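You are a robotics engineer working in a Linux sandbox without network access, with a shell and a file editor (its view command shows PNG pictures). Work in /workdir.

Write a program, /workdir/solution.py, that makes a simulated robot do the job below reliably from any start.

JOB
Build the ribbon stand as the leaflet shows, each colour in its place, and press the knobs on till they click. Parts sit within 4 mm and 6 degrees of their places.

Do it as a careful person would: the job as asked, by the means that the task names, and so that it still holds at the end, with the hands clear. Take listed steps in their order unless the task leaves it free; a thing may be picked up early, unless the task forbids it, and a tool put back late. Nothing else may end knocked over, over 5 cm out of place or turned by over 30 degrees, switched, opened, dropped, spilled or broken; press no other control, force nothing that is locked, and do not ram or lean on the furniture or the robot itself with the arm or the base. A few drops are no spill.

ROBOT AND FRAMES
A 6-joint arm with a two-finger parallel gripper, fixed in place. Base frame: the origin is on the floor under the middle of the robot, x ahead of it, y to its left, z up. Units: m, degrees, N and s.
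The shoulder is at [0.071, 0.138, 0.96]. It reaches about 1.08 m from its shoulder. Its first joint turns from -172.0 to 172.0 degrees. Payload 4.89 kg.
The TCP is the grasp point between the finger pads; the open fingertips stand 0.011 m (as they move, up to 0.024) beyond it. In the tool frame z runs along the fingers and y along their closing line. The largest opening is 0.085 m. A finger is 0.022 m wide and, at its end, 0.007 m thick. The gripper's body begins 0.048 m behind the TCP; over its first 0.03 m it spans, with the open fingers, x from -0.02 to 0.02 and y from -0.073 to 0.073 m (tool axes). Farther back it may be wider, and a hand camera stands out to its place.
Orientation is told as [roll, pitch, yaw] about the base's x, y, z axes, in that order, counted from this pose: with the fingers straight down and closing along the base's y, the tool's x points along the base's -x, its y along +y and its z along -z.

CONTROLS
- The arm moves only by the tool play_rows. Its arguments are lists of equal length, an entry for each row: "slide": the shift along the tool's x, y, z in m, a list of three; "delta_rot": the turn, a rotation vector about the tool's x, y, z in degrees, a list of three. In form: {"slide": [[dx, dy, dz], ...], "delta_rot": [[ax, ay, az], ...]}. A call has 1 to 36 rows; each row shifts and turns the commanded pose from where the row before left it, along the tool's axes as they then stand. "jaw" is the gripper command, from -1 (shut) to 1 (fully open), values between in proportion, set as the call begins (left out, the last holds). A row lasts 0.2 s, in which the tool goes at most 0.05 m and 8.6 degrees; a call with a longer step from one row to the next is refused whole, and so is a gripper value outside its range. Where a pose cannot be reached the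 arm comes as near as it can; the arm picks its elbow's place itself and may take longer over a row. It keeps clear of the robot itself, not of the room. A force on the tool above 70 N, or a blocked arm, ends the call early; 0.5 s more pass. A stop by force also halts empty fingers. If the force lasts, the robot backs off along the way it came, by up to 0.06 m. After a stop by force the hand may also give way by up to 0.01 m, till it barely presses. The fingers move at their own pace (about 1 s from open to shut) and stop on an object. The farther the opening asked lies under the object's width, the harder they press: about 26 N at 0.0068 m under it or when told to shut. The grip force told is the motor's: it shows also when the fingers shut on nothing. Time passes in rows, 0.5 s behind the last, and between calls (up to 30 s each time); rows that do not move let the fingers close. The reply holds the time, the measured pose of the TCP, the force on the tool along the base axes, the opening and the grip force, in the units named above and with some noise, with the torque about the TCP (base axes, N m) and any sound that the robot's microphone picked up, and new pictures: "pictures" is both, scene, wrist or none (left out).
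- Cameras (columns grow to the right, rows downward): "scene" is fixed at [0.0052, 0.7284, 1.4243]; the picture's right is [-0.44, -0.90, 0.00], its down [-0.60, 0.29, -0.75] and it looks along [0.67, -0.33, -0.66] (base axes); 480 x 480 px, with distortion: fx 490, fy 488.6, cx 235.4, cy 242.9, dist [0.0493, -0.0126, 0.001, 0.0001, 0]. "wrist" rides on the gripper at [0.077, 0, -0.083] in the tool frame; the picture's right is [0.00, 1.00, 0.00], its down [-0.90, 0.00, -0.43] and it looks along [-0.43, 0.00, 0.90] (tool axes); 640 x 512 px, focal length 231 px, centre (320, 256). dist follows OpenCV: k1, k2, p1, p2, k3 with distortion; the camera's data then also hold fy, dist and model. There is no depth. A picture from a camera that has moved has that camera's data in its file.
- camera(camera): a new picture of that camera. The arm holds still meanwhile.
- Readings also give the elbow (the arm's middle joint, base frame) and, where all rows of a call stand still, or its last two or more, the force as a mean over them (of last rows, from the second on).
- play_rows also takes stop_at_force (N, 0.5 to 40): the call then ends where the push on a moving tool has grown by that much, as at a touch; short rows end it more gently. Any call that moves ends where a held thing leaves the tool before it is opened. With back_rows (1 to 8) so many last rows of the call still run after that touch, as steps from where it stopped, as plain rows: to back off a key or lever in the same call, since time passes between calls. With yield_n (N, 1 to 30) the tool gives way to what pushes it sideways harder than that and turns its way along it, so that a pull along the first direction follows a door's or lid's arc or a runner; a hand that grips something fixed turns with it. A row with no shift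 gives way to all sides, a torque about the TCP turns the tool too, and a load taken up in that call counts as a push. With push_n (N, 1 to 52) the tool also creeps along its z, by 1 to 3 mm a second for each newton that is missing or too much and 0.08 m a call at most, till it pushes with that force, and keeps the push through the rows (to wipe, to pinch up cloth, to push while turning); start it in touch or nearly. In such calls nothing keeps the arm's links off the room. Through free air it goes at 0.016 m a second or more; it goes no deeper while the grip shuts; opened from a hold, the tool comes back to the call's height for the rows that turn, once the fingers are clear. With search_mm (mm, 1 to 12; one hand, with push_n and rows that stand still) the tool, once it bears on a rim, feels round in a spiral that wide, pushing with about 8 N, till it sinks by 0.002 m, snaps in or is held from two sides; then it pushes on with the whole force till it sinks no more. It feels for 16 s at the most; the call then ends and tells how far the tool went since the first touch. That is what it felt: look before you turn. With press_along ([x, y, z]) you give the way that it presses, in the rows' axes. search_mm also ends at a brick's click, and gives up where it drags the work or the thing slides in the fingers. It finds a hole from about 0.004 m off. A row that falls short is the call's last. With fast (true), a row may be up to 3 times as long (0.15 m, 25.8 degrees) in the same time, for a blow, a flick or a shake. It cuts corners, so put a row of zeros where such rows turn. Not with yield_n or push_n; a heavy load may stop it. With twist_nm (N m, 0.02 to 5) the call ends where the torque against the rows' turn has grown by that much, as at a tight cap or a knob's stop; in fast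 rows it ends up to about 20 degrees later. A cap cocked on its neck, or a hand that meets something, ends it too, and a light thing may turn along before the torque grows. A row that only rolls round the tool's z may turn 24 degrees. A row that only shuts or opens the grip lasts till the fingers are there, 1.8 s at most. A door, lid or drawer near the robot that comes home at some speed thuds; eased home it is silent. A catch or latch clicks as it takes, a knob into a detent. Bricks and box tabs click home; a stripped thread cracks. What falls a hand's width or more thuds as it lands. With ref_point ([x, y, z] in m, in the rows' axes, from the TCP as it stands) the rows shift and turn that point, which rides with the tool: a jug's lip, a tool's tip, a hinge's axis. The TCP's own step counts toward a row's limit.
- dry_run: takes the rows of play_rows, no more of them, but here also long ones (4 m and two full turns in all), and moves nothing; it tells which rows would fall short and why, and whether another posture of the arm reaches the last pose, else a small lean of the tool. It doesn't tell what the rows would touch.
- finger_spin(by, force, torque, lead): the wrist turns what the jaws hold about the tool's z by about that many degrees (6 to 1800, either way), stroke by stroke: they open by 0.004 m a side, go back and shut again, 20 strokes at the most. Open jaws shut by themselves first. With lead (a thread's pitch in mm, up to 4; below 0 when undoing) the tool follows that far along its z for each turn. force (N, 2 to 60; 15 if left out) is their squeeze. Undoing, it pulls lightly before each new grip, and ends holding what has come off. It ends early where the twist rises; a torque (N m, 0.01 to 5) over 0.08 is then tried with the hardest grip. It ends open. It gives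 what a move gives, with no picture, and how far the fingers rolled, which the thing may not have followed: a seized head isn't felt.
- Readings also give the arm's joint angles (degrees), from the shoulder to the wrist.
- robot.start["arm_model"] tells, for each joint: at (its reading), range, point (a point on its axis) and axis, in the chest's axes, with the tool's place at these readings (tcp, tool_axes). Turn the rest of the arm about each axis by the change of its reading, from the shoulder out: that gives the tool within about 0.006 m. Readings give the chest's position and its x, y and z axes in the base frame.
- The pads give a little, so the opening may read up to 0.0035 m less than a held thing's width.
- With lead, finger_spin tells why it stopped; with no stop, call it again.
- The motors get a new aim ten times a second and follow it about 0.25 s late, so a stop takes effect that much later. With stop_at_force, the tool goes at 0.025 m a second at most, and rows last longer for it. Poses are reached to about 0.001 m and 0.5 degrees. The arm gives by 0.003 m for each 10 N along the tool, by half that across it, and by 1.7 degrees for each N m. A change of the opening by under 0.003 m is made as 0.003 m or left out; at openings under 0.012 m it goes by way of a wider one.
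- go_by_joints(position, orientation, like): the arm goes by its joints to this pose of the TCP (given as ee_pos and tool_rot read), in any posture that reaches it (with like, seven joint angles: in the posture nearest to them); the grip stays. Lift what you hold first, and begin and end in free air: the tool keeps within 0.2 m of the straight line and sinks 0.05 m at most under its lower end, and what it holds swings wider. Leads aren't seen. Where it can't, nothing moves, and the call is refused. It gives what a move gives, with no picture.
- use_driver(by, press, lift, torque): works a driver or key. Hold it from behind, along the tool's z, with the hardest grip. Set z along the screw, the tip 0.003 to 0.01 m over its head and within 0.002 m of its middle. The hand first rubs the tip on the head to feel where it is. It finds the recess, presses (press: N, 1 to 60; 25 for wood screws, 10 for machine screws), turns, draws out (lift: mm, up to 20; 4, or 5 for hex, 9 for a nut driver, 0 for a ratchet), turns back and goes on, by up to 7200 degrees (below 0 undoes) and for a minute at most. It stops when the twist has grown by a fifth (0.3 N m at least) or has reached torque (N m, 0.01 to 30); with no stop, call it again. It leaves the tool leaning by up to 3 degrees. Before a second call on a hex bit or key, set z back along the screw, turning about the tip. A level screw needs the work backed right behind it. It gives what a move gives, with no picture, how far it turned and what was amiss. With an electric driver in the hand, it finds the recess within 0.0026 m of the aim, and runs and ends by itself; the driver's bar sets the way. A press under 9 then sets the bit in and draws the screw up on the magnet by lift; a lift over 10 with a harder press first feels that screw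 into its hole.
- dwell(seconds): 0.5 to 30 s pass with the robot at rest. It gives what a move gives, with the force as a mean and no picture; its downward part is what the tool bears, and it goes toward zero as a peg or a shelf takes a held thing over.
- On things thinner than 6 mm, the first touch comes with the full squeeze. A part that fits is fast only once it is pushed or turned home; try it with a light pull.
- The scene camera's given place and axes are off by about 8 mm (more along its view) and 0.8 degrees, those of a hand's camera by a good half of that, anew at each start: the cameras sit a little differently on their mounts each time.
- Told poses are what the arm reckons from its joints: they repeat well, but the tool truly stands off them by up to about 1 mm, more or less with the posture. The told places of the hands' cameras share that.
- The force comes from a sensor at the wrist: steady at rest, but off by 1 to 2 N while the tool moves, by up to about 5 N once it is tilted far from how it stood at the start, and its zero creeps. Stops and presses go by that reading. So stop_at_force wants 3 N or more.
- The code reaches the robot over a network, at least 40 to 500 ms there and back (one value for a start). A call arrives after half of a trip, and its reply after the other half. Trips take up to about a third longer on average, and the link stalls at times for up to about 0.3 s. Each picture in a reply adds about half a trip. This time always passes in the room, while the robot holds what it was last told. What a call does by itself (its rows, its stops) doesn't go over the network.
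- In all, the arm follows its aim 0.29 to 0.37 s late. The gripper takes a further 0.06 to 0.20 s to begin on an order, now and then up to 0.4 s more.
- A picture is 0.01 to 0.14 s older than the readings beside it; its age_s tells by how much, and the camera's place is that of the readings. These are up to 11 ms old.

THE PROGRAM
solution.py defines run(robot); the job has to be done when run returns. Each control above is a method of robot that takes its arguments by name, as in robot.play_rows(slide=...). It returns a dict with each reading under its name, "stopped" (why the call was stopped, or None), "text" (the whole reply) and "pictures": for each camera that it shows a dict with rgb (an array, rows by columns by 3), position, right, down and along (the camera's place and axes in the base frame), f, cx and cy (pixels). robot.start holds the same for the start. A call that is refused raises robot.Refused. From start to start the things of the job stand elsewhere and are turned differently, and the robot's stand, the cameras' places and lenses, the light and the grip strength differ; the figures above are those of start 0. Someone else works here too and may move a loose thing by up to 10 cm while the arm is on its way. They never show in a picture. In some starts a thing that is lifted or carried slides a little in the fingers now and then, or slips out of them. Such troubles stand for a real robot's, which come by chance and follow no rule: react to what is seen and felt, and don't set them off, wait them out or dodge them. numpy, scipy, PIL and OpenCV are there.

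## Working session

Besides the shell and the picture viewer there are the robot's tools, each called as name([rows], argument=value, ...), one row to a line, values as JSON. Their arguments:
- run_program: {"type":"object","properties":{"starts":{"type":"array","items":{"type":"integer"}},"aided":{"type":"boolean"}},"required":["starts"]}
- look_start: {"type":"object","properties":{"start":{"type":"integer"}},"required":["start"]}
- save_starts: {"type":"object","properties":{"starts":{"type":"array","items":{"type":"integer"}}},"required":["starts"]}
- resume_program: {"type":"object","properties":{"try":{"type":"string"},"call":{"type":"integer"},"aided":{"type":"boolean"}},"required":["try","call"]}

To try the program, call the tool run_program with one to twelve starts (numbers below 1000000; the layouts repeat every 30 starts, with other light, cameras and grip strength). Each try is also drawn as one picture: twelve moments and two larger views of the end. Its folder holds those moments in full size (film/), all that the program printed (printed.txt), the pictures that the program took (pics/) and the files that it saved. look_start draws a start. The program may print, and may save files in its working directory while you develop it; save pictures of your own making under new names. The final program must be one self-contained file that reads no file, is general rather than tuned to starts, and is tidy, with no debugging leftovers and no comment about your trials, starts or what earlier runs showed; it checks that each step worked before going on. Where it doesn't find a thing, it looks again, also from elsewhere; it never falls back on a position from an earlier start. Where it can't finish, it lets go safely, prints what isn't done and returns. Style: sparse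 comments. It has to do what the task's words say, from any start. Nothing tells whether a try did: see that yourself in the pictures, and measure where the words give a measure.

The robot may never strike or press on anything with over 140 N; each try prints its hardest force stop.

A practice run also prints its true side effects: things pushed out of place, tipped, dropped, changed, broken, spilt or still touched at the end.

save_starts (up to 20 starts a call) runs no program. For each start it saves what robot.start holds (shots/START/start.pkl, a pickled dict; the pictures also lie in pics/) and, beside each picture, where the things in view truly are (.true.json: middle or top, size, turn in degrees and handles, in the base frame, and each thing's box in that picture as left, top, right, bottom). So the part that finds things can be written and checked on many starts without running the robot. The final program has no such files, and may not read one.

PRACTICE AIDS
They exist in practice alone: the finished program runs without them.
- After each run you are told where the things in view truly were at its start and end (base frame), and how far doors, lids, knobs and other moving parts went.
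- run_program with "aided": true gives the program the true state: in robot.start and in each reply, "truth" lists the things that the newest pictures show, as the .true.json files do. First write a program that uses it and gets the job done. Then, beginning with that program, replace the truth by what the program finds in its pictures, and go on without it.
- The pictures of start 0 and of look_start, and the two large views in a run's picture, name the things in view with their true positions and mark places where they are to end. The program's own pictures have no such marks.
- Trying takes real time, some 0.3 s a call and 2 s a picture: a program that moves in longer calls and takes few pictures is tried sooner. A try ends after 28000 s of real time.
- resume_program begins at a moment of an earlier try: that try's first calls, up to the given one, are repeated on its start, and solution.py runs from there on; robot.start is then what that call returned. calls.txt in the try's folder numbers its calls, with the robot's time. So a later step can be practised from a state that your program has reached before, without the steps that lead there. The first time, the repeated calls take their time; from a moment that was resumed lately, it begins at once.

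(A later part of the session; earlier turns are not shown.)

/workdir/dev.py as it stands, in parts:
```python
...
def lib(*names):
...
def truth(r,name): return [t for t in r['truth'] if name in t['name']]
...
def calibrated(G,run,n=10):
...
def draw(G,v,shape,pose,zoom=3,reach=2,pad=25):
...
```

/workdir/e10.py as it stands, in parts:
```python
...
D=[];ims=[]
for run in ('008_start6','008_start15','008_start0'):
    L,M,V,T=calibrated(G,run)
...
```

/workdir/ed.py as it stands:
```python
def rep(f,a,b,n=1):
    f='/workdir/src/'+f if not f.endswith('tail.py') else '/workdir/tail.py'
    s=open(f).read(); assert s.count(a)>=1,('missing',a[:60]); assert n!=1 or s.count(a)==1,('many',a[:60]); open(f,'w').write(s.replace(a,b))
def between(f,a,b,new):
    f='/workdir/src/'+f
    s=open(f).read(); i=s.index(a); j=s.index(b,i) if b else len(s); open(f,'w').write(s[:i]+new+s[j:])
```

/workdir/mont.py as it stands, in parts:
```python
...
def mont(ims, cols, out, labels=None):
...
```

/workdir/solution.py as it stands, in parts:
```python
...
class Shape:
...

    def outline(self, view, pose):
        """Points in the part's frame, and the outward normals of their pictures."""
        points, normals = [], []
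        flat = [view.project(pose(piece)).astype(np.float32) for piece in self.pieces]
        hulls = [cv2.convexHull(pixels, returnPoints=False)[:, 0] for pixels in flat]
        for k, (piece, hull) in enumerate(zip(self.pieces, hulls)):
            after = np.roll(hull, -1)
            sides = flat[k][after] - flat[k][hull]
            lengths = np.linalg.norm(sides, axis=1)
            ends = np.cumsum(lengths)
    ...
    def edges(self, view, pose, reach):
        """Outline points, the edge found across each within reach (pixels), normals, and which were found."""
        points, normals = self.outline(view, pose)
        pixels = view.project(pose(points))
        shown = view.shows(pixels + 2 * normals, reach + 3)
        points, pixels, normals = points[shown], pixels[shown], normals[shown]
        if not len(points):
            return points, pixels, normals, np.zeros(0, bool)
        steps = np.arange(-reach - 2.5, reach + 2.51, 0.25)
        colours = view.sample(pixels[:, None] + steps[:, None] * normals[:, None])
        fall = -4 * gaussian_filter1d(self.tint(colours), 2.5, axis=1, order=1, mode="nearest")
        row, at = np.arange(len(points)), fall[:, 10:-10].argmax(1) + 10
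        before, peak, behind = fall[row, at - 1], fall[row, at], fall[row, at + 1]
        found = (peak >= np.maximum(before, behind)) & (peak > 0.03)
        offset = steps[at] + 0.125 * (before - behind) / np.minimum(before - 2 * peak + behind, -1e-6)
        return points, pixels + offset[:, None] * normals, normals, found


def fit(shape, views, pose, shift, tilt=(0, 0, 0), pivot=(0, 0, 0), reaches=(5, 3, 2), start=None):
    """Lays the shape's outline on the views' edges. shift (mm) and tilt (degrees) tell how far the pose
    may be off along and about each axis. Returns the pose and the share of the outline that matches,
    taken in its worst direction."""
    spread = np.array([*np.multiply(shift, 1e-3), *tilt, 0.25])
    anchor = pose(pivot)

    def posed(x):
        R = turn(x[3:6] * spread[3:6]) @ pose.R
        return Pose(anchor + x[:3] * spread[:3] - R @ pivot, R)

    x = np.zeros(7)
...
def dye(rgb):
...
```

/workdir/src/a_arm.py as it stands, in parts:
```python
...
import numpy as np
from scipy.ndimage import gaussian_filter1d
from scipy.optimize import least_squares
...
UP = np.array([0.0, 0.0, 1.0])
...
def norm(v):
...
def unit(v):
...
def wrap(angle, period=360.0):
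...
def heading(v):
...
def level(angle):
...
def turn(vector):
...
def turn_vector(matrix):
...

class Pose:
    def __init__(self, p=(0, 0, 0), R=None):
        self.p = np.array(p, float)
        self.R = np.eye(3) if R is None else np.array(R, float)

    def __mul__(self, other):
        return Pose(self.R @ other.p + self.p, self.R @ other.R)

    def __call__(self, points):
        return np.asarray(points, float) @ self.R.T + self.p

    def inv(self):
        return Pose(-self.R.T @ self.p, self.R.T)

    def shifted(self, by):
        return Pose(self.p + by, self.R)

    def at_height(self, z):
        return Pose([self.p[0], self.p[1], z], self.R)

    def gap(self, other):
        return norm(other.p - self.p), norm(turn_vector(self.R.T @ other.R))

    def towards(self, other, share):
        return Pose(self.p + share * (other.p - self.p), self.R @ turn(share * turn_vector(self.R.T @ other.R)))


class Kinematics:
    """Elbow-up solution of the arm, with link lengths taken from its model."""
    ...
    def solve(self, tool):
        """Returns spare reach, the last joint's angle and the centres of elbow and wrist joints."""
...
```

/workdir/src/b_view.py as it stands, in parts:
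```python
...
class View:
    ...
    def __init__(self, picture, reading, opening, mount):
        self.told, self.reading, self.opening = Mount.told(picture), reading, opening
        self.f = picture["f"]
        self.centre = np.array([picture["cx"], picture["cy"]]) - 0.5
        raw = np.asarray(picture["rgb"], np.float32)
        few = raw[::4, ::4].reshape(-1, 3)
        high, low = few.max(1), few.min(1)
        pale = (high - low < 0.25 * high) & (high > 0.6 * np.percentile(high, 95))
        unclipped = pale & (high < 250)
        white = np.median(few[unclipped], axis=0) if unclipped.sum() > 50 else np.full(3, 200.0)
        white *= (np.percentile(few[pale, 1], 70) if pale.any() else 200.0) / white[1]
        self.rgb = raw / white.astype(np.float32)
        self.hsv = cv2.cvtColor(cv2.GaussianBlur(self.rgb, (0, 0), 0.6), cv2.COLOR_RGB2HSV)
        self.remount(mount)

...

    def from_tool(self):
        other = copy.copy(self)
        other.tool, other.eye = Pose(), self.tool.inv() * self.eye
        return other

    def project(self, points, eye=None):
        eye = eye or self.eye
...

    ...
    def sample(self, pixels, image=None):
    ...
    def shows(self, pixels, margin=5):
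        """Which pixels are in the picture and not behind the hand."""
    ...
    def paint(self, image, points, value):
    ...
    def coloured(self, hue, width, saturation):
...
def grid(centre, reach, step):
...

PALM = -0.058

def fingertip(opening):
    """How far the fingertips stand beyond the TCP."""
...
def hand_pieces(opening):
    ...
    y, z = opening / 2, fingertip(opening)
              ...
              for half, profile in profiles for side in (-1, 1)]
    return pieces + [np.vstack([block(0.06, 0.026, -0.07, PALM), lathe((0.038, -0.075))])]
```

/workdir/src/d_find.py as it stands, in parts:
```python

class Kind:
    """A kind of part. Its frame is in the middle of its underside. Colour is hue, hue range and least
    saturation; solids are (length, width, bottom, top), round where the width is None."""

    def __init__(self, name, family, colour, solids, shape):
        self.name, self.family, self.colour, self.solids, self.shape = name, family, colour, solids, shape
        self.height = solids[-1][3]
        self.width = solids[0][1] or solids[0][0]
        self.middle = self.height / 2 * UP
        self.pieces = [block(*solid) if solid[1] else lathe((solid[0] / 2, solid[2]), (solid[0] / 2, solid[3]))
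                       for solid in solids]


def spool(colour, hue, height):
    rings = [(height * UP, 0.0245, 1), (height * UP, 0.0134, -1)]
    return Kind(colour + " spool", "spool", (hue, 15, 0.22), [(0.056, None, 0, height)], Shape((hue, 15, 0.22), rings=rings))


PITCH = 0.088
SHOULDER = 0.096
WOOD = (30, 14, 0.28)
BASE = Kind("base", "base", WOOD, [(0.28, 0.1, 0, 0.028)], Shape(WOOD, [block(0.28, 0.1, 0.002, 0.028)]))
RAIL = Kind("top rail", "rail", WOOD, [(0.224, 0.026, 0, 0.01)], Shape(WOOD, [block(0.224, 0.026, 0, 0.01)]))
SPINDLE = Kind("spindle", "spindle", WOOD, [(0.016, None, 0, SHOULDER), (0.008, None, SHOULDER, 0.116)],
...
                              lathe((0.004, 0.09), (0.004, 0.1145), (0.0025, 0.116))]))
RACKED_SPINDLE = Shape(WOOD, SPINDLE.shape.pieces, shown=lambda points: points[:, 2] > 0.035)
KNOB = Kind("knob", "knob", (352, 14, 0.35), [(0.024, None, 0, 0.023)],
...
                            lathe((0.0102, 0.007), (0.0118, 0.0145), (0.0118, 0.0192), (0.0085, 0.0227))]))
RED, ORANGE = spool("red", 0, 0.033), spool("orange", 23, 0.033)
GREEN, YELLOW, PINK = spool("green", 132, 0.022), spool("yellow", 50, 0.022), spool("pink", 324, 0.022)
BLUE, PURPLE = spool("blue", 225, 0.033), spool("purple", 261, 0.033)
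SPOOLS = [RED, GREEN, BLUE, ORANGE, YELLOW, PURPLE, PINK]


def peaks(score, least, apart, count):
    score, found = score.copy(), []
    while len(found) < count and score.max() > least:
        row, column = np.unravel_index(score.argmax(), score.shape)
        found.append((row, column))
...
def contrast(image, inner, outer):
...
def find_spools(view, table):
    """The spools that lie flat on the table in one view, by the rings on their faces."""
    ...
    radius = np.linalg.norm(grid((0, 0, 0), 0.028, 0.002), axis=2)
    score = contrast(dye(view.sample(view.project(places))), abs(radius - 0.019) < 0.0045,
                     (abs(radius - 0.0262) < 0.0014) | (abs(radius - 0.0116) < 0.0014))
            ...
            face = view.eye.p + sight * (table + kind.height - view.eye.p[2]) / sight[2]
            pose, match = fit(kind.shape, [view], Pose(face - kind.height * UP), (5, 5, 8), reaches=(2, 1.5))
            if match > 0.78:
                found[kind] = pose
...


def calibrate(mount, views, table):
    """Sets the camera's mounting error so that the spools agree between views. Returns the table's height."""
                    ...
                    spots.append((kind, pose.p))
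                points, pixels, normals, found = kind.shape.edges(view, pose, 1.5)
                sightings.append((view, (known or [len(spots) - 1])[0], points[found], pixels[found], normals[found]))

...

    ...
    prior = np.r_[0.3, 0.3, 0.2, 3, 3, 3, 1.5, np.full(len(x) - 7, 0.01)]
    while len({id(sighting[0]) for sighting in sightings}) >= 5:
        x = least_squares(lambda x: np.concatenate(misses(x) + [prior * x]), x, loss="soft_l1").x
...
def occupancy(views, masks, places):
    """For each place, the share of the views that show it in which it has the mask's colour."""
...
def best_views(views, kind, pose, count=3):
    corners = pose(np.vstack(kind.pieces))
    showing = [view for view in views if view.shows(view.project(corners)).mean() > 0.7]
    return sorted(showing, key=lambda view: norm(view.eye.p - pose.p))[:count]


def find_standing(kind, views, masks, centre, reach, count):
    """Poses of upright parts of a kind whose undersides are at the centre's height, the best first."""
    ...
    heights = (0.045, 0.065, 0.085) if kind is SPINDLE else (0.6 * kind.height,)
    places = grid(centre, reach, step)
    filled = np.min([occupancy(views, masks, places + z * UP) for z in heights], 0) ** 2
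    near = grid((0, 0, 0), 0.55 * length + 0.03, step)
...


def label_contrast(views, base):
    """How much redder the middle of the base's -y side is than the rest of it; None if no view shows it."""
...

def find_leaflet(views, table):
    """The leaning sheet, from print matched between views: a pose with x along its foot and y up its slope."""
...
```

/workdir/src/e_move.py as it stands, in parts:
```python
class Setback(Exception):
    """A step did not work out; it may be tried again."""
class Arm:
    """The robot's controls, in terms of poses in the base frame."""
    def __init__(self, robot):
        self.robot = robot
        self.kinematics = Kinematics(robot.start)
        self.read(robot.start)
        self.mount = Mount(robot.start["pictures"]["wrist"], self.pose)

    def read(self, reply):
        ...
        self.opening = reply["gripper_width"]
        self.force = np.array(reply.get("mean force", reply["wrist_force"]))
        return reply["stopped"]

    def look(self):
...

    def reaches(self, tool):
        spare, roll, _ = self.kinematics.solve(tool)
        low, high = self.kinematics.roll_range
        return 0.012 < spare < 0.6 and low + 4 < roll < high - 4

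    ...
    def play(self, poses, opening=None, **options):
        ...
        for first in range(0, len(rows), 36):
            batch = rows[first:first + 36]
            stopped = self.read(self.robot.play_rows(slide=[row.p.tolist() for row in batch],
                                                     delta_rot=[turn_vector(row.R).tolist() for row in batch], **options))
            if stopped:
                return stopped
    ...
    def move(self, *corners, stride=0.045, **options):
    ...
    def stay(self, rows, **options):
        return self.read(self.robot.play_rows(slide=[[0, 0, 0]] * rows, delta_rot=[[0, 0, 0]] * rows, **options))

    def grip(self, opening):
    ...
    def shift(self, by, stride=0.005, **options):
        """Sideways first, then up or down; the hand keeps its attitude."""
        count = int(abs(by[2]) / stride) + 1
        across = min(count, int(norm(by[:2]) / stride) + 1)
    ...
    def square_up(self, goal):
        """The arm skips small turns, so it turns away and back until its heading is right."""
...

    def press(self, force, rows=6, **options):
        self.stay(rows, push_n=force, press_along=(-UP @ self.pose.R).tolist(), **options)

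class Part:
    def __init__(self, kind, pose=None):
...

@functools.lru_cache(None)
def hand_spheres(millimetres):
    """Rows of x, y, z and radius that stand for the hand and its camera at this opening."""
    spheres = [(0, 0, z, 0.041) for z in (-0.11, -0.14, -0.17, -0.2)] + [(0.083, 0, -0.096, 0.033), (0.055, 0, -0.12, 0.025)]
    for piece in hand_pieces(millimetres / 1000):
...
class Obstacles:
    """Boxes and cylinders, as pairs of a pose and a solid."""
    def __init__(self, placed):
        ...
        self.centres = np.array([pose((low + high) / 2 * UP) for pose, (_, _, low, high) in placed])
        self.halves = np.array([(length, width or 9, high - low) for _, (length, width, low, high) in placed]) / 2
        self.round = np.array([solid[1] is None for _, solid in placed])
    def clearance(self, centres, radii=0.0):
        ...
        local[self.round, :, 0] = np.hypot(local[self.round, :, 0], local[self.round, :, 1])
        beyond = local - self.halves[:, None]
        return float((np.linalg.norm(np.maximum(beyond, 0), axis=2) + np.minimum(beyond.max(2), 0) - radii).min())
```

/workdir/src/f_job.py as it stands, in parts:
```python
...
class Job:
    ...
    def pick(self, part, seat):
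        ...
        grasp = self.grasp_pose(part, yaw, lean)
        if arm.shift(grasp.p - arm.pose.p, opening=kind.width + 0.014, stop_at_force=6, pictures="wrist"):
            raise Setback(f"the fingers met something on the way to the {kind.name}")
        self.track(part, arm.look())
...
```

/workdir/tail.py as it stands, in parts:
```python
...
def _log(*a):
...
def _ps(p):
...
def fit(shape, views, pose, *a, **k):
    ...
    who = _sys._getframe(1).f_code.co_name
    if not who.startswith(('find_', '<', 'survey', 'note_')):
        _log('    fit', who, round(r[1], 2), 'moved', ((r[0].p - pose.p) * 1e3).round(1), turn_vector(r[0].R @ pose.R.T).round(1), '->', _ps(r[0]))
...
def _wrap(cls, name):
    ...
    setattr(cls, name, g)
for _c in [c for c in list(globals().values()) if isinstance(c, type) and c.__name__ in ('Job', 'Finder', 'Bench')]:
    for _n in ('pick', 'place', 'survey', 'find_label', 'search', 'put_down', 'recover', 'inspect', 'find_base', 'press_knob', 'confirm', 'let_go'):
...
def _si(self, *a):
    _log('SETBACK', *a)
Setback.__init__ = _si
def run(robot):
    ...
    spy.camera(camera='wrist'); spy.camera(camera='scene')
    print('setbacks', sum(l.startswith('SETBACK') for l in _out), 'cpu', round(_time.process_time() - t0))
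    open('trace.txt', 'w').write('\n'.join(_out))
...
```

View /workdir/v/a.png

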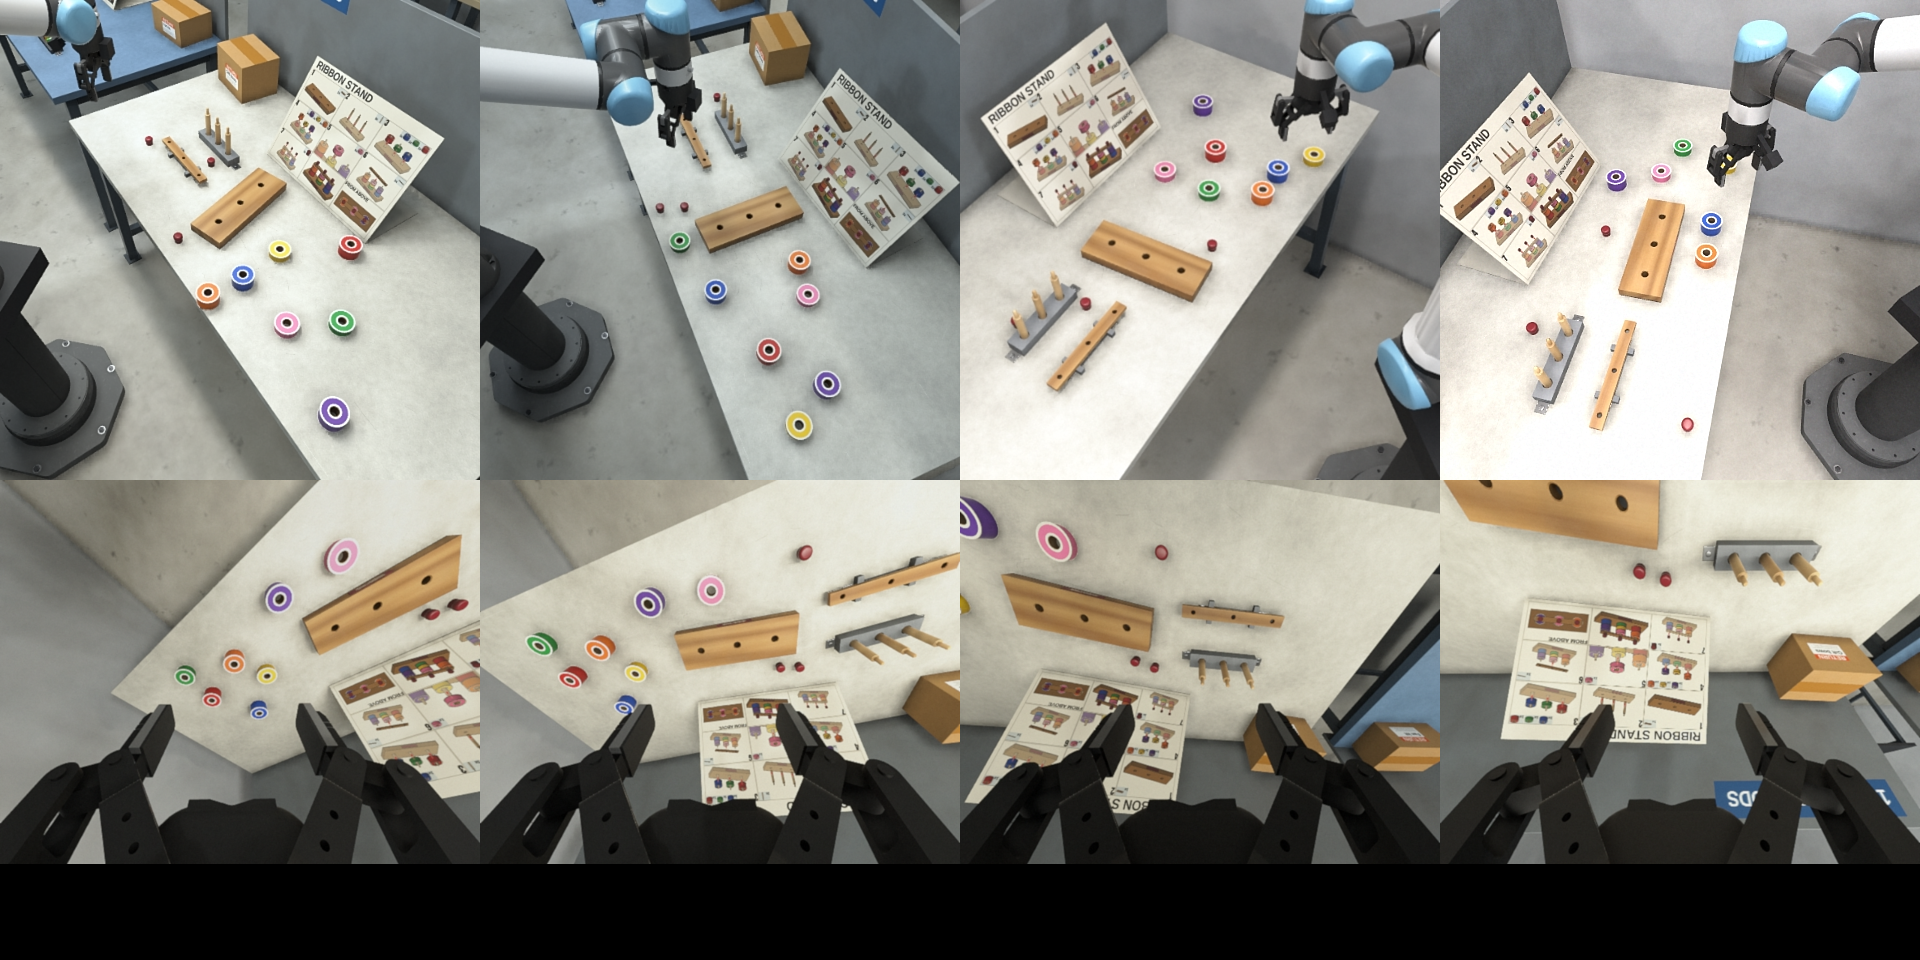

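```bash
cd /workdir && cat > src/c_fit.py <<'E'


def circle(count):
    angle = np.arange(count) * 2 * np.pi / count
    return np.stack([np.cos(angle), np.sin(angle), np.zeros(count)], 1)


def lathe(*profile):
    return np.vstack([radius * circle(48) + z * UP for radius, z in profile])


def block(length, width, low, high):
    return np.array(list(itertools.product((-length / 2, length / 2), (-width / 2, width / 2), (low, high))))


def likeness(rgb, hue, width, saturation):
    h, s, _ = np.moveaxis(cv2.cvtColor(rgb, cv2.COLOR_RGB2HSV), -1, 0)
    return np.clip(2.5 - np.abs(wrap(h - hue)) / (0.6 * width), 0, 1) * np.clip(2 * s / saturation - 1.2, 0, 1)


class Shape:
    """Where a part's colour ends: the outline of convex pieces, less what shown() rules out, and rings
    on its top or bottom face, as (centre, radius, 1 if the colour lies inside or else -1)."""

    def __init__(self, colour, pieces=(), rings=(), shown=None):
        self.colour, self.pieces, self.rings, self.shown = colour, pieces, rings, shown

    def outline(self, view, pose):
        """Points in the part's frame, and the outward normals of their pictures."""
        points, normals, eye = [np.zeros((0, 3))], [np.zeros((0, 2))], pose.inv()(view.eye.p)
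        flat = [view.project(pose(piece)).astype(np.float32) for piece in self.pieces]
        hulls = [cv2.convexHull(pixels, returnPoints=False)[:, 0] for pixels in flat]
        for k, (piece, hull) in enumerate(zip(self.pieces, hulls)):
            after = np.roll(hull, -1)
            sides = flat[k][after] - flat[k][hull]
            lengths = np.linalg.norm(sides, axis=1).clip(1e-3, 800)
            ends = np.cumsum(lengths)
            count = int(np.clip(ends[-1] / 2, 24, 60 if self.rings and len(piece) > 8 else 160))
            along = (np.arange(count) + 0.5) * ends[-1] / count
            side = np.searchsorted(ends, along)
            back = ((ends[side] - along) / lengths[side])[:, None]
            spots = piece[after[side]] * (1 - back) + piece[hull[side]] * back
            out = unit(sides[side] @ np.array([[0.0, -1.0], [1.0, 0.0]]))
            keep = np.ones(count, bool) if self.shown is None else self.shown(spots, eye)
            for other in set(range(len(hulls))) - {k}:
                keep &= [cv2.pointPolygonTest(flat[other][hulls[other]], tuple(pixel), True) < -0.5
                         for pixel in view.project(pose(spots))]
            points.append(spots[keep])
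            normals.append(out[keep])
        for centre, radius, sense in self.rings:
            if unit(eye - centre)[2] * (1 if centre[2] else -1) > 0.3:
                spokes = circle(int(np.clip(2000 * radius, 16, 48)))
                spots = centre + radius * spokes
                across = np.cross(spots - eye, np.cross(UP, spokes))
                across *= sense * np.sign((across * spokes).sum(1, keepdims=True))
                points.append(spots)
                normals.append(unit((across @ pose.R.T @ view.eye.R)[:, :2]))
        return np.vstack(points), np.vstack(normals)

    def edges(self, view, pose, reach):
        """Outline points, the edge found across each within reach (pixels), normals, and which were found."""
        points, normals = self.outline(view, pose)
        pixels = view.project(pose(points))
        shown = view.shows(pixels + 2 * normals, reach + 3)
        if view.screen:
            shown &= ~view.screen.hides(view.eye.p, pose(points))
        points, pixels, normals = points[shown], pixels[shown], normals[shown]
        if not len(points):
            return points, pixels, normals, np.zeros(0, bool)
        steps = np.arange(-reach - 2.5, reach + 2.51, 0.25)
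        colours = view.sample(pixels[:, None] + steps[:, None] * normals[:, None])
        change = 4 * np.linalg.norm(gaussian_filter1d(colours, 2.5, axis=1, order=1, mode="nearest"), axis=2)
        own = likeness(gaussian_filter1d(colours, 2, axis=1, mode="nearest"), *self.colour)
        crest = change[:, 10:-10] * (change[:, 10:-10] >= np.maximum(change[:, 9:-11], change[:, 11:-9]))
        score = np.sqrt(crest) * (crest > 0.025) * own[:, 2:-18] * (1 - 0.6 * own[:, 15:-5])
        row, at = np.arange(len(points)), score.argmax(1) + 10
        before, peak, behind = change[row, at - 1], change[row, at], change[row, at + 1]
        found = score.max(1) > 0.05
        offset = steps[at] + found * 0.125 * (before - behind) / np.minimum(before - 2 * peak + behind, -1e-6)
        return points, pixels + offset[:, None] * normals, normals, found


REFUTED, CONFIRMED = 0.35, 0.58


def fit(shape, views, pose, shift, tilt=(0, 0, 0), pivot=(0, 0, 0), reaches=(5, 3, 2)):
    """Lays the shape's outline on the views' edges. shift (mm) and tilt (degrees) tell how far the pose
    may be off along and about each axis. Returns the pose and the share of the outline that matches,
    taken in its worst direction; a half where nothing of it is in sight."""
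    spread = np.array([*np.multiply(shift, 1e-3), *tilt, 0.25])
    anchor = pose(pivot)

    def posed(x):
        R = turn(x[3:6] * spread[3:6]) @ pose.R
        return Pose(anchor + x[:3] * spread[:3] - R @ pivot, R)

    def misses(x):
        now = posed(x)
        return x[6] * spread[6] + np.concatenate([((view.project(now(points)) - pixels) * normals).sum(1)[found]
                                                  for view, points, pixels, normals, found in seen])

    if not views:
        return pose, 0.5
    x = np.zeros(7)
    for reach in reaches:
        seen = [(view, *shape.edges(view, posed(x), reach)) for view in views]
        for scale in (reach / 2, reach / 3, reach / 4):
            miss = misses(x)
            slope = np.stack([(misses(x + 0.01 * e) - miss) * 100 if s else 0 * miss
                              for e, s in zip(np.eye(7), spread)], 1)
            weighted = slope.T / (1 + (miss / scale) ** 2) ** 2 / max(1, scale ** 2)
            x -= np.linalg.solve(weighted @ slope + np.eye(7), weighted @ miss + x)
    expected = np.vstack([normals for *_, normals, _ in seen])
    matched = np.vstack([normals[found] for *_, normals, found in seen]) / np.sqrt(1 + misses(x) ** 4)[:, None]
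    shares = np.linalg.eigvals(np.linalg.solve(expected.T @ expected + 2 * np.eye(2), matched.T @ matched + np.eye(2)))
    return posed(x), float(shares.real.min())
E
python3 - <<'E'
from ed import *
between('d_find.py','class Kind:','RED, ORANGE =','''class Kind:
    """A kind of part. Its frame is in the middle of its underside. Solids are (length, width, bottom, top),
    round where the width is None; a colour is a hue, its range and the least saturation."""

    def __init__(self, name, solids, shape):
        self.name, self.solids, self.shape, self.colour = name, solids, shape, shape.colour
        self.height = solids[-1][3]
        self.width = solids[0][1] or solids[0][0]
        self.middle = self.height / 2 * UP
        self.surface = np.vstack([corners(solid) for solid in solids])


def corners(solid):
    length, width, low, high = solid
    if width:
        return np.vstack([block(length * share, width, low, high) for share in np.linspace(0, 1, 9)])
    return lathe(*[(length / 2, z) for z in np.linspace(low, high, 2 + int((high - low) / 0.035))])


def spool(name, hue, height):
    def beside_flange(points, eye):
        return ((points[:, 2] < height - 0.003) | (eye[2] < height)) & ((points[:, 2] > 0.003) | (eye[2] > 0))

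    rings = [(z * UP, radius, sense) for z in (0, height) for radius, sense in ((0.0245, 1), (0.0134, -1))]
    ribbon = lathe((0.0268, 0.0012), (0.0268, height - 0.0012))
    return Kind(name + " spool", [(0.056, None, 0, height)], Shape((hue, 15, 0.22), [ribbon], rings, beside_flange))


def board(name, length, width, height, low=0.0):
    def not_glancing(points, eye):
        half = np.array([length, width]) / 2
        facing = np.sign(points[:, :2]) * unit(eye - points)[:, :2]
        return ~((np.abs(points[:, :2]) > half - 1e-5) & (facing > 0) & (facing < 0.38)).any(1)

    return Kind(name, [(length, width, 0, height)], Shape(WOOD, [block(length, width, low, height)], shown=not_glancing))


PITCH = 0.088
SHOULDER = 0.096
WOOD = (30, 14, 0.28)
BASE = board("base", 0.28, 0.1, 0.028, low=0.002)
RAIL = board("top rail", 0.224, 0.026, 0.01)
SPINDLE = Kind("spindle", [(0.016, None, 0, SHOULDER), (0.008, None, SHOULDER, 0.116)],
               Shape(WOOD, [lathe((0.0068, 0), (0.008, 0.0012), (0.008, 0.0952), (0.007, 0.0962)),
                            lathe((0.004, 0.09), (0.004, 0.1136), (0.002, 0.116))]))
RACKED_SPINDLE = Shape(WOOD, SPINDLE.shape.pieces, shown=lambda points, eye: points[:, 2] > 0.035)
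KNOB = Kind("knob", [(0.024, None, 0, 0.023)],
            Shape((352, 14, 0.35), [lathe((0.0102, 0), (0.0102, 0.012)),
                                    lathe((0.0102, 0.007), (0.0118, 0.0145), (0.0118, 0.0192), (0.0085, 0.0227))]))
''')
rep('b_view.py','''        self.f = picture["f"]
''','''        self.f, self.screen = picture["f"], None
''')
rep('d_find.py','score = contrast(dye(view.sample(view.project(places))),','score = contrast(-view.sample(view.project(places)).min(-1),')
rep('d_find.py','''            pose, match = fit(kind.shape, [view], Pose(face - kind.height * UP), (5, 5, 8), reaches=(2, 1.5))
            if match > 0.78:''','''            pose, match = fit(kind.shape.faces(), [view], Pose(face - kind.height * UP), (5, 5, 8), reaches=(2, 1.5))
            if match > 0.75:''')
rep('d_find.py','kind.shape.edges(view, pose, 1.5)','kind.shape.faces().edges(view, pose, 1.5)')
rep('c_fit.py','''    def outline(self''','''    def faces(self):
        return Shape(self.colour, rings=self.rings)

    def outline(self''')
rep('d_find.py','''    corners = pose(np.vstack(kind.pieces))
    showing = [view for view in views if view.shows(view.project(corners)).mean() > 0.7]''','''    showing = [view for view in views if view.shows(view.project(pose(kind.surface))).mean() > 0.7]''')
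E
cat > e11.py <<'E'
from dev import *
G=lib(); globals().update(G)
ims=[]
for run in ('008_start6','008_start15'):
    L,M,V,T=calibrated(G,run); print(T,M.error.p)
    for kind in SPOOLS:
        t=truth(L[0],kind.name.split()[0]+' ')
        if not t: continue
        p=Pose([*t[0]['centre'][:2],T]); vs=best_views([V[i] for i in V if i<42],kind,p,6)
        p,m=fit(kind.shape.faces(),vs,p,(3,3,0.5))
        a=[];b=[]
        for v in vs:
            pts,pix,nor,f=kind.shape.edges(v,p,3); d=-((v.project(p(pts))-pix)*nor).sum(1)*((p.p-v.eye.p)@v.eye.R[:,2])/v.f*1e3
            a+=list(d[f&(pts[:,2]<0.0015)]); b+=list(d[f&(pts[:,2]>0.003)&(pts[:,2]<kind.height-0.002)])
        print(kind.name,round(m,2),round(fit(kind.shape,vs,p,(3,3,0.5))[1],2),'arc',np.round(np.percentile(a,(25,50,75)),2),'side',np.round(np.percentile(b,(25,50,75)),2))
        if len(ims)<6: ims.append(draw(G,vs[1],kind.shape,p,5,3,8)[:520,:600])
mont(ims,3,'v/a.png')
E
python3 e11.py
```

```text
0.7399967520248878 [ 0.0027 -0.0003 -0.0022]
red spool 0.9 0.9 arc [-1.4  -1.12 -0.76] side [-1.5  -1.24 -0.93]
green spool 0.99 0.9 arc [-0.96 -0.81 -0.63] side [-3.97 -1.08 -0.89]
blue spool 0.72 0.8 arc [-1.25 -1.07 -0.82] side [-1.45 -0.97 -0.58]
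orange spool 0.93 0.91 arc [-0.76 -0.57 -0.41] side [-1.06 -0.75 -0.53]
yellow spool 0.98 0.9 arc [-0.73 -0.6  -0.53] side [-0.91 -0.79 -0.47]
purple spool 0.99 0.85 arc [-0.36 -0.24 -0.17] side [-0.73 -0.55 -0.36]
pink spool 0.99 0.8 arc [-0.21 -0.08  0.02] side [-2.86 -2.86 -2.86]
0.7408789513317793 [-0.0028  0.0013 -0.0007]
red spool 0.72 0.78 arc [-1.16 -0.86 -0.67] side [-2.72 -1.15 -0.84]
green spool 0.81 0.76 arc [-1.01 -0.66 -0.37] side [-5.01 -2.85 -1.14]
blue spool 0.81 0.81 arc [-0.56 -0.37 -0.07] side [-1.53 -0.83 -0.27]
orange spool 0.96 0.9 arc [-0.48 -0.23  0.03] side [-0.95 -0.81 -0.22]
yellow spool 0.74 0.75 arc [-0.71 -0.52 -0.33] side [-3.44 -1.07 -0.08]
purple spool 0.97 0.84 arc [-0.34 -0.13 -0.02] side [-0.62 -0.62 -0.62]
pink spool 0.93 0.78 arc [-0.23 -0.06  0.3 ] side [1.33 1.33 1.33]
```

View /workdir/v/a.png

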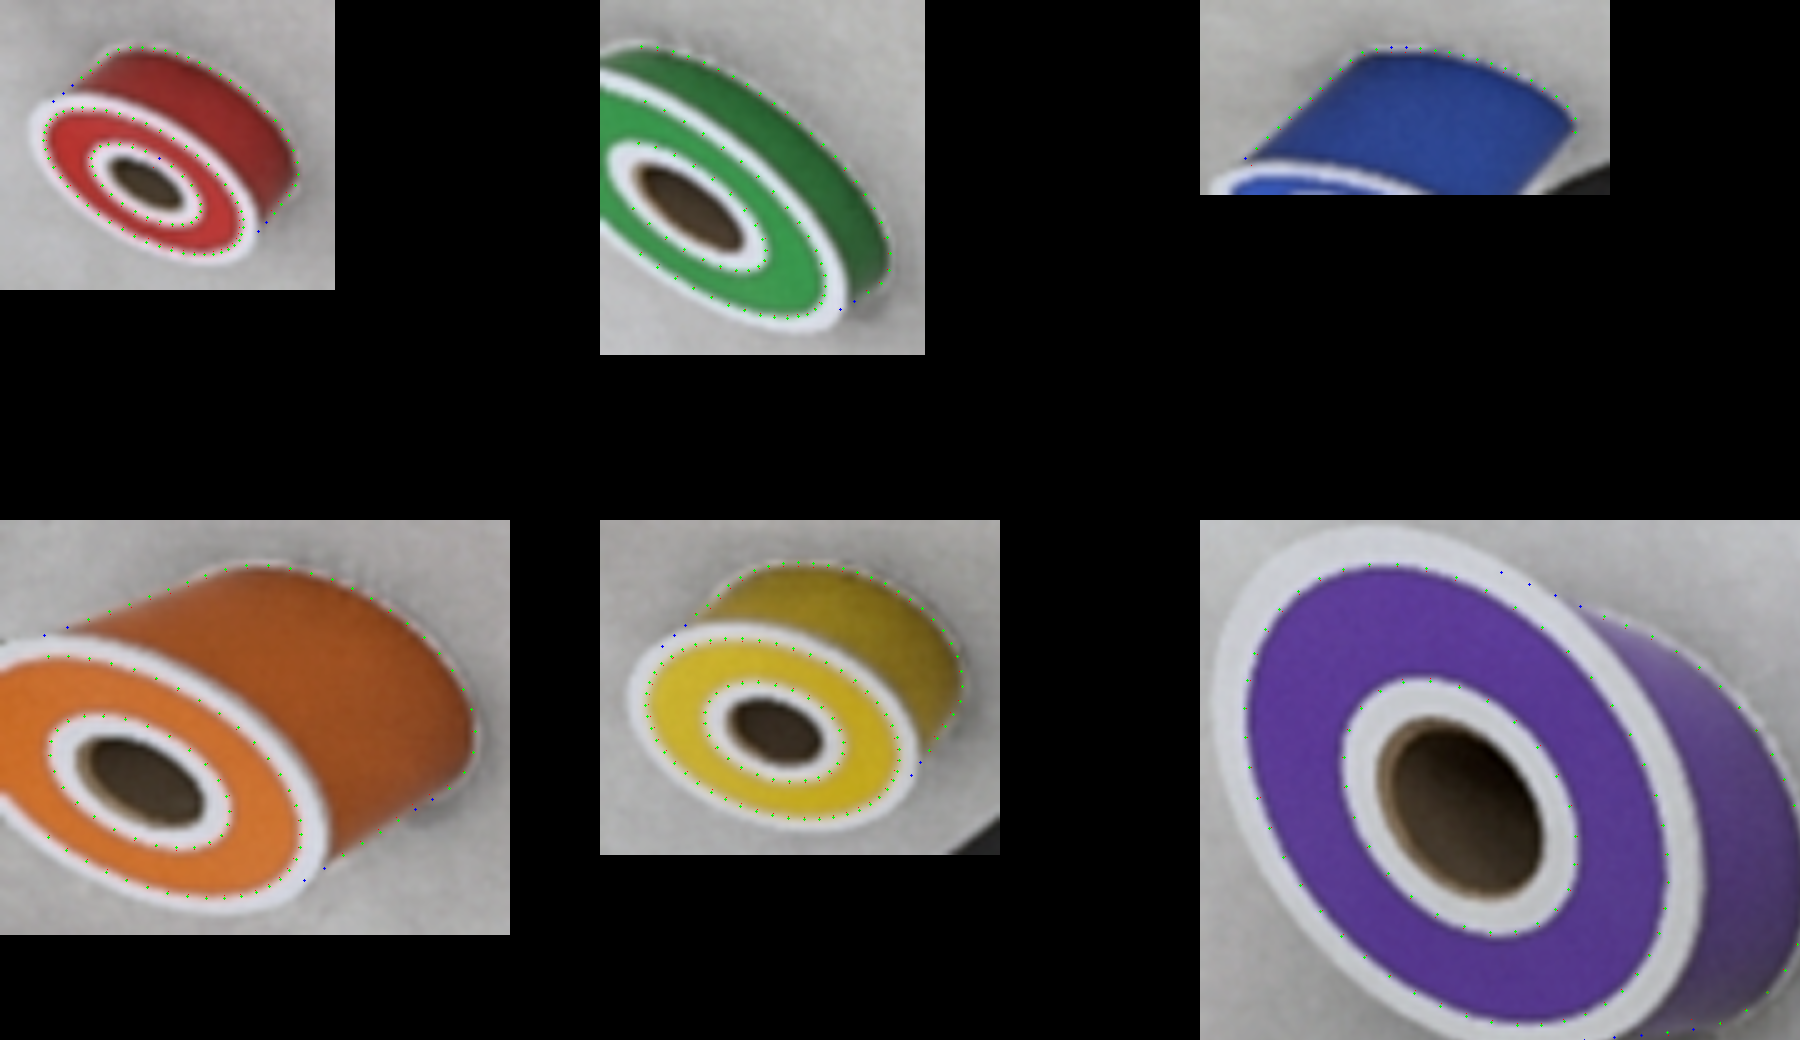

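```bash
cd /workdir && python3 - <<'E'
from ed import *
rep('c_fit.py','* own[:, 2:-18] *','* np.maximum(own[:, 2:-18], own[:, 6:-14]) *')
between('d_find.py','    def beside_flange','    rings = [','''    def beside_flange(points, eye):
        share = (np.clip(eye[2], 0, height) - points[:, 2:]) / (eye[2] - points[:, 2:] + 1e-9)
        return np.linalg.norm((points + share * (eye - points))[:, :2], axis=1) > 0.0287

''')
rep('d_find.py','lathe((0.0268, 0.0012), (0.0268, height - 0.0012))','lathe((0.0264, 0.0012), (0.0264, height - 0.0012))')
rep('a_arm.py','from scipy.ndimage import gaussian_filter1d','from scipy.ndimage import binary_dilation, gaussian_filter1d, label')
rep('a_arm.py','''class Pose:''','''def leaning(axis):
    """Axes with z along the axis and y level."""
    return turn([0, 0, heading(axis)]) @ turn([0, np.degrees(np.arccos(np.clip(axis[2], -1, 1))), 0])


class Pose:''')
rep('b_view.py','PALM = -0.058','PALM = -0.048')
rep('b_view.py','block(0.06, 0.026, -0.07, PALM)','block(0.06, 0.026, -0.07, -0.058)')
rep('d_find.py','''        self.surface = np.vstack([corners(solid) for solid in solids])
''','''        self.surface = np.vstack([corners(solid) for solid in solids])
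        self.round = solids[0][1] is None
        self.length = max(solids[0][0], self.height)

    def centred(self, middle, axes):
        return Pose(middle - axes @ self.middle, axes)
''')
rep('d_find.py','''def label_contrast''','''def find_clouds(kind, views, centre, reach):
    """Clouds of places above the centre's height that show the kind's colour in the views."""
    step = 0.003 if reach < 0.35 else 0.005
    masks = [view.coloured(*kind.colour) for view in views]
    places = np.array([grid(centre + z * UP, reach, step) for z in np.arange(0.004, 0.14, 0.006)], np.float32)
    filled = np.array([occupancy(views, masks, layer) for layer in places]) > 0.72
    numbers = label(binary_dilation(filled, iterations=2))[0][filled]
    places, clouds = places[filled], []
    volume = sum(length * (width or 0.8 * length) * (high - low) for length, width, low, high in kind.solids)
    for number in np.unique(numbers):
        cloud = places[numbers == number].astype(float)
        if 0.08 < len(cloud) * 0.006 * step ** 2 / volume < 9:
            clouds.append(cloud)
    return clouds


def guess_poses(kind, cloud):
    middle = cloud.mean(0)
    if kind not in (SPINDLE, RAIL):
        tilts = {0: 360, 45: 60, 90: 30, 180: 360} if kind is KNOB else {0: 360, 25: 60, 55: 45, 90: 24}
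        return [kind.centred(middle, turn([0, 0, yaw]) @ turn([0, tilt, 0]))
                for tilt, step in tilts.items() for yaw in range(0, 360, step)]
    axis = np.linalg.svd(cloud - middle, full_matrices=False)[2][0]
    guesses = []
    for axis in (axis, level(heading(axis)) if abs(axis[2]) < 0.8 or kind is RAIL else UP):
        span = (cloud - middle) @ axis
        attitudes = ([leaning(axis), leaning(-axis)] if kind is SPINDLE else
                     [leaning(axis) @ turn([0, -90, 0]) @ turn([roll, 0, 0]) for roll in (0, 90)])
        guesses += [kind.centred(middle + along * axis, axes) for axes in attitudes
                    for along in (span.min() + kind.length / 2, 0, span.max() - kind.length / 2)]
    return guesses


def settled(kind, pose, table):
    """The same pose, put the usual way round, and made exact if it stands upright."""
    middle, axes = pose(kind.middle), pose.R
    if axes[2, 2] < 0 and kind not in (SPINDLE, KNOB):
        axes = axes @ turn([180, 0, 0])
    if kind.round:
        axes = np.eye(3) if axes[2, 2] > np.cos(np.radians(14 if kind is KNOB else 2.5)) else leaning(axes[:, 2])
    elif abs(axes[2, 0]) < 0.015 and abs(axes[2, 1]) < 0.2:
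        axes = turn([0, 0, heading(axes[:, 0])])
    pose = kind.centred(middle, axes)
    return pose.at_height(table) if axes[2, 2] > 0.9999 and abs(pose.p[2] - table) < 0.004 else pose


def find_fallen(kind, views, cloud, table):
    """The pose, in any attitude, that best explains a cloud, and its match."""
    fits = []
    for guess in guess_poses(kind, cloud):
        guess = guess.shifted(max(0, table - guess(kind.surface)[:, 2].min()) * UP)
        fits.append(fit(kind.shape, views, guess, (8, 8, 8), (20, 20, 20), kind.middle, reaches=(10, 6, 3)))
    fits = [fit(kind.shape, views, pose, (3, 3, 3), (10, 10, 10), kind.middle, reaches=(4, 3, 2))
            for pose, _ in sorted(fits, key=lambda item: -item[1])[:5]]
    pose, match = max(fits, key=lambda item: item[1] * (item[0](kind.surface)[:, 2].min() > table - 0.006))
    return settled(kind, pose, table), match


def label_contrast''')

rep('e_move.py','''        self.kinematics = Kinematics(robot.start)
''','''        self.kinematics = Kinematics(robot.start)
        self.clicks = 0
''')
rep('e_move.py','''        self.force = np.array(reply.get("mean force", reply["wrist_force"]))
        return reply["stopped"]
''','''        self.support = reply["wrist_force"][2]
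        self.clicks += any(sound in str(reply.get("heard")) for sound in ("snap", "click"))
        return reply["stopped"]

    def send(self, rows, **options):
        try:
            return self.read(self.robot.play_rows(slide=[row.p.tolist() for row in rows],
                                                  delta_rot=[turn_vector(row.R).tolist() for row in rows], **options))
        except self.robot.Refused as refusal:
            raise Setback(f"a move was refused: {refusal}") from refusal
''')
between('e_move.py','            batch = rows[first','            if stopped:','''            stopped = self.send(rows[first:first + 36], **options)
''')
rep('e_move.py','return self.read(self.robot.play_rows(slide=[[0, 0, 0]] * rows, delta_rot=[[0, 0, 0]] * rows, **options))','return self.send([Pose()] * rows, **options)')
rep('e_move.py','count = int(abs(by[2]) / stride) + 1','count = int(norm(by) / stride) + 1')
between('e_move.py','class Part:','@functools','')
rep('e_move.py','''    def press(self, force''','''    def ease_off(self, unloaded):
        """Takes back the arm's give under a push from below."""
        if self.support - unloaded > 3:
            self.move(self.pose.shifted(0.0003 * (self.support - unloaded - 1) * UP))

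    def press(self, force''')
rep('e_move.py','[(length, width or 9, high - low)','[(length, width or length, high - low)')
rep('e_move.py','''        beyond = local - self.halves[:, None]
''','''        local[self.round, :, 1] = -1
        beyond = local - self.halves[:, None]
''')
open('src/e_move.py','a').write('''
    def hides(self, eye, points):
        start = (eye - self.centres)[:, None] @ self.axes
        sight = (points - eye)[None] @ self.axes + 1e-9
        crossings = np.stack([(side * self.halves[:, None] - start) / sight for side in (-1, 1)])
        enters, leaves = crossings.min(0).max(2), crossings.max(0).min(2)
        return ((enters < leaves) & (enters < 0.99) & (leaves > 0)).any(0)
''')
E
rm src/f_job.py
cat > src/f_bench.py <<'E'


class Part:
    def __init__(self, kind):
        self.kind, self.pose, self.seat = kind, None, None


class Seat:
    """A part's place in the base's frame, and the height from which the part is guided down to it."""

    def __init__(self, kind, side, height):
        self.kind, self.pose = kind, Pose([SIDES[side], 0, height])
        self.mouth = BASE.height if kind is SPINDLE else TIP
        self.name = f"{kind.name} ({side})"


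# The leaflet's steps, seen with the label in front; the label is on the base's -y side.
SIDES = {"left": -PITCH, "middle": 0.0, "right": PITCH}
FLOOR = 0.004
TIP = FLOOR + SPINDLE.height
SEATS = ([Seat(SPINDLE, side, FLOOR) for side in SIDES]
         + [Seat(RED, "left", 0.028), Seat(GREEN, "middle", 0.028), Seat(BLUE, "right", 0.028)]
         + [Seat(ORANGE, "left", 0.061), Seat(YELLOW, "middle", 0.05), Seat(PURPLE, "right", 0.061)]
         + [Seat(PINK, "middle", 0.072), Seat(RAIL, "middle", FLOOR + SHOULDER)]
         + [Seat(KNOB, side, FLOOR + SHOULDER + RAIL.height) for side in SIDES])
REST_HEIGHT = 0.014
RACK = [(0.17, 0.04, 0, 0.027), (0.21, 0.024, 0, 0.006)]
REST = [(0.19, 0.024, -REST_HEIGHT, 0)]
LEAFLET = [(0.47, 0.32, -0.01, 0.002)]
USUAL_TABLE_HEIGHT = 0.74
WIDE = 0.085


class Bench:
    """What is known of the things on the bench, and the arm's ways among them."""

    def __init__(self, arm, scene):
        self.arm = arm
        self.table = USUAL_TABLE_HEIGHT
        self.centre = scene["position"] + scene["along"] * (self.table - scene["position"][2]) / scene["along"][2]
        self.base = Part(BASE)
        self.parts = [Part(seat.kind) for seat in SEATS]
        self.fixtures = {}
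        self.table_spots = []
        self.held = self.hold = None

    def loose(self, kind=None):
        return [part for part in self.parts if kind in (None, part.kind) and not part.seat and part is not self.held]

    def open_seats(self):
        return [seat for seat in SEATS if all(part.seat is not seat for part in self.parts)]

    def set_base(self, pose):
        self.base.pose = pose
        for part in self.parts:
            if part.seat:
                part.pose = pose * part.seat.pose

    def on_table(self, point):
        return np.array([point[0], point[1], self.table])

    def bodies(self, skip=()):
        parts = [part for part in [self.base] + self.parts if part.pose and part is not self.held and part not in skip]
        return ([(part.pose, solid) for part in parts for solid in part.kind.solids]
                + [(pose, solid) for pose, solids in self.fixtures.values() for solid in solids])

    def obstacles(self, skip=(), sunk=0.0):
        return Obstacles(self.bodies(skip) + [(Pose((self.table - sunk) * UP), (9, 9, -1, 0))])

    def room(self, obstacles, tool, opening):
        hand = hand_spheres(round(opening * 1000))
        elbow, w1, w2, w3 = self.arm.kinematics.solve(tool)[2]
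        links = [w3, (w2 + w3) / 2, w2, (w1 + w2) / 2, w1, 0.8 * w1 + 0.2 * elbow]
        return obstacles.clearance(np.vstack([tool(hand[:, :3]), links]), np.r_[hand[:, 3], [0.06] * 6])

    def route(self, goal, opening):
        """Corners of the lowest way to the goal that has room to spare."""
        arm, obstacles = self.arm, self.obstacles()
        load = self.hold(self.held.kind.surface) if self.held else np.array([[0, 0, 0.024]])

        def room(tool):
            return min(self.room(obstacles, tool, opening), obstacles.clearance(tool(load)))

        ends = [arm.pose, goal]
        needed = min(0.015, room(arm.pose) - 0.001, room(goal) - 0.001)
        hang = max(end.p[2] - end(load)[:, 2].min() for end in ends)
        lowest = max(self.table + hang + (0.05 if self.held else 0.14), min(end.p[2] for end in ends))
        options = sorted(itertools.product(np.arange(0, 0.26, 0.025), (0, 0.04, 0.08, 0.14, 0.22, -0.06)),
                         key=lambda option: option[0] + abs(option[1]))
        for rise, pull in options:
            above = [end.at_height(max(lowest + rise, end.p[2])) for end in ends]
            drawn_in = [pose.shifted(-pull * level(arm.outward(pose.p))) for pose in above]
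            corners = [arm.pose, *filter(arm.reaches, [above[0], *drawn_in, above[1]]), goal]
            corners = corners[:1] + [b for a, b in zip(corners, corners[1:]) if sum(a.gap(b)) > 1e-6]
            if all(arm.reaches(pose, 0.5) and room(pose) > needed for pose in arm.steps(corners, 0.02)):
                return corners[1:]
        raise Setback("there is no free way for the arm")

    def travel(self, goal, opening=None):
        corners = self.route(goal, max(self.arm.opening, opening or 0))
        stopped = self.arm.move(*corners, stride=0.035 if self.held else 0.048, opening=opening, pictures="wrist")
        self.check_grip()
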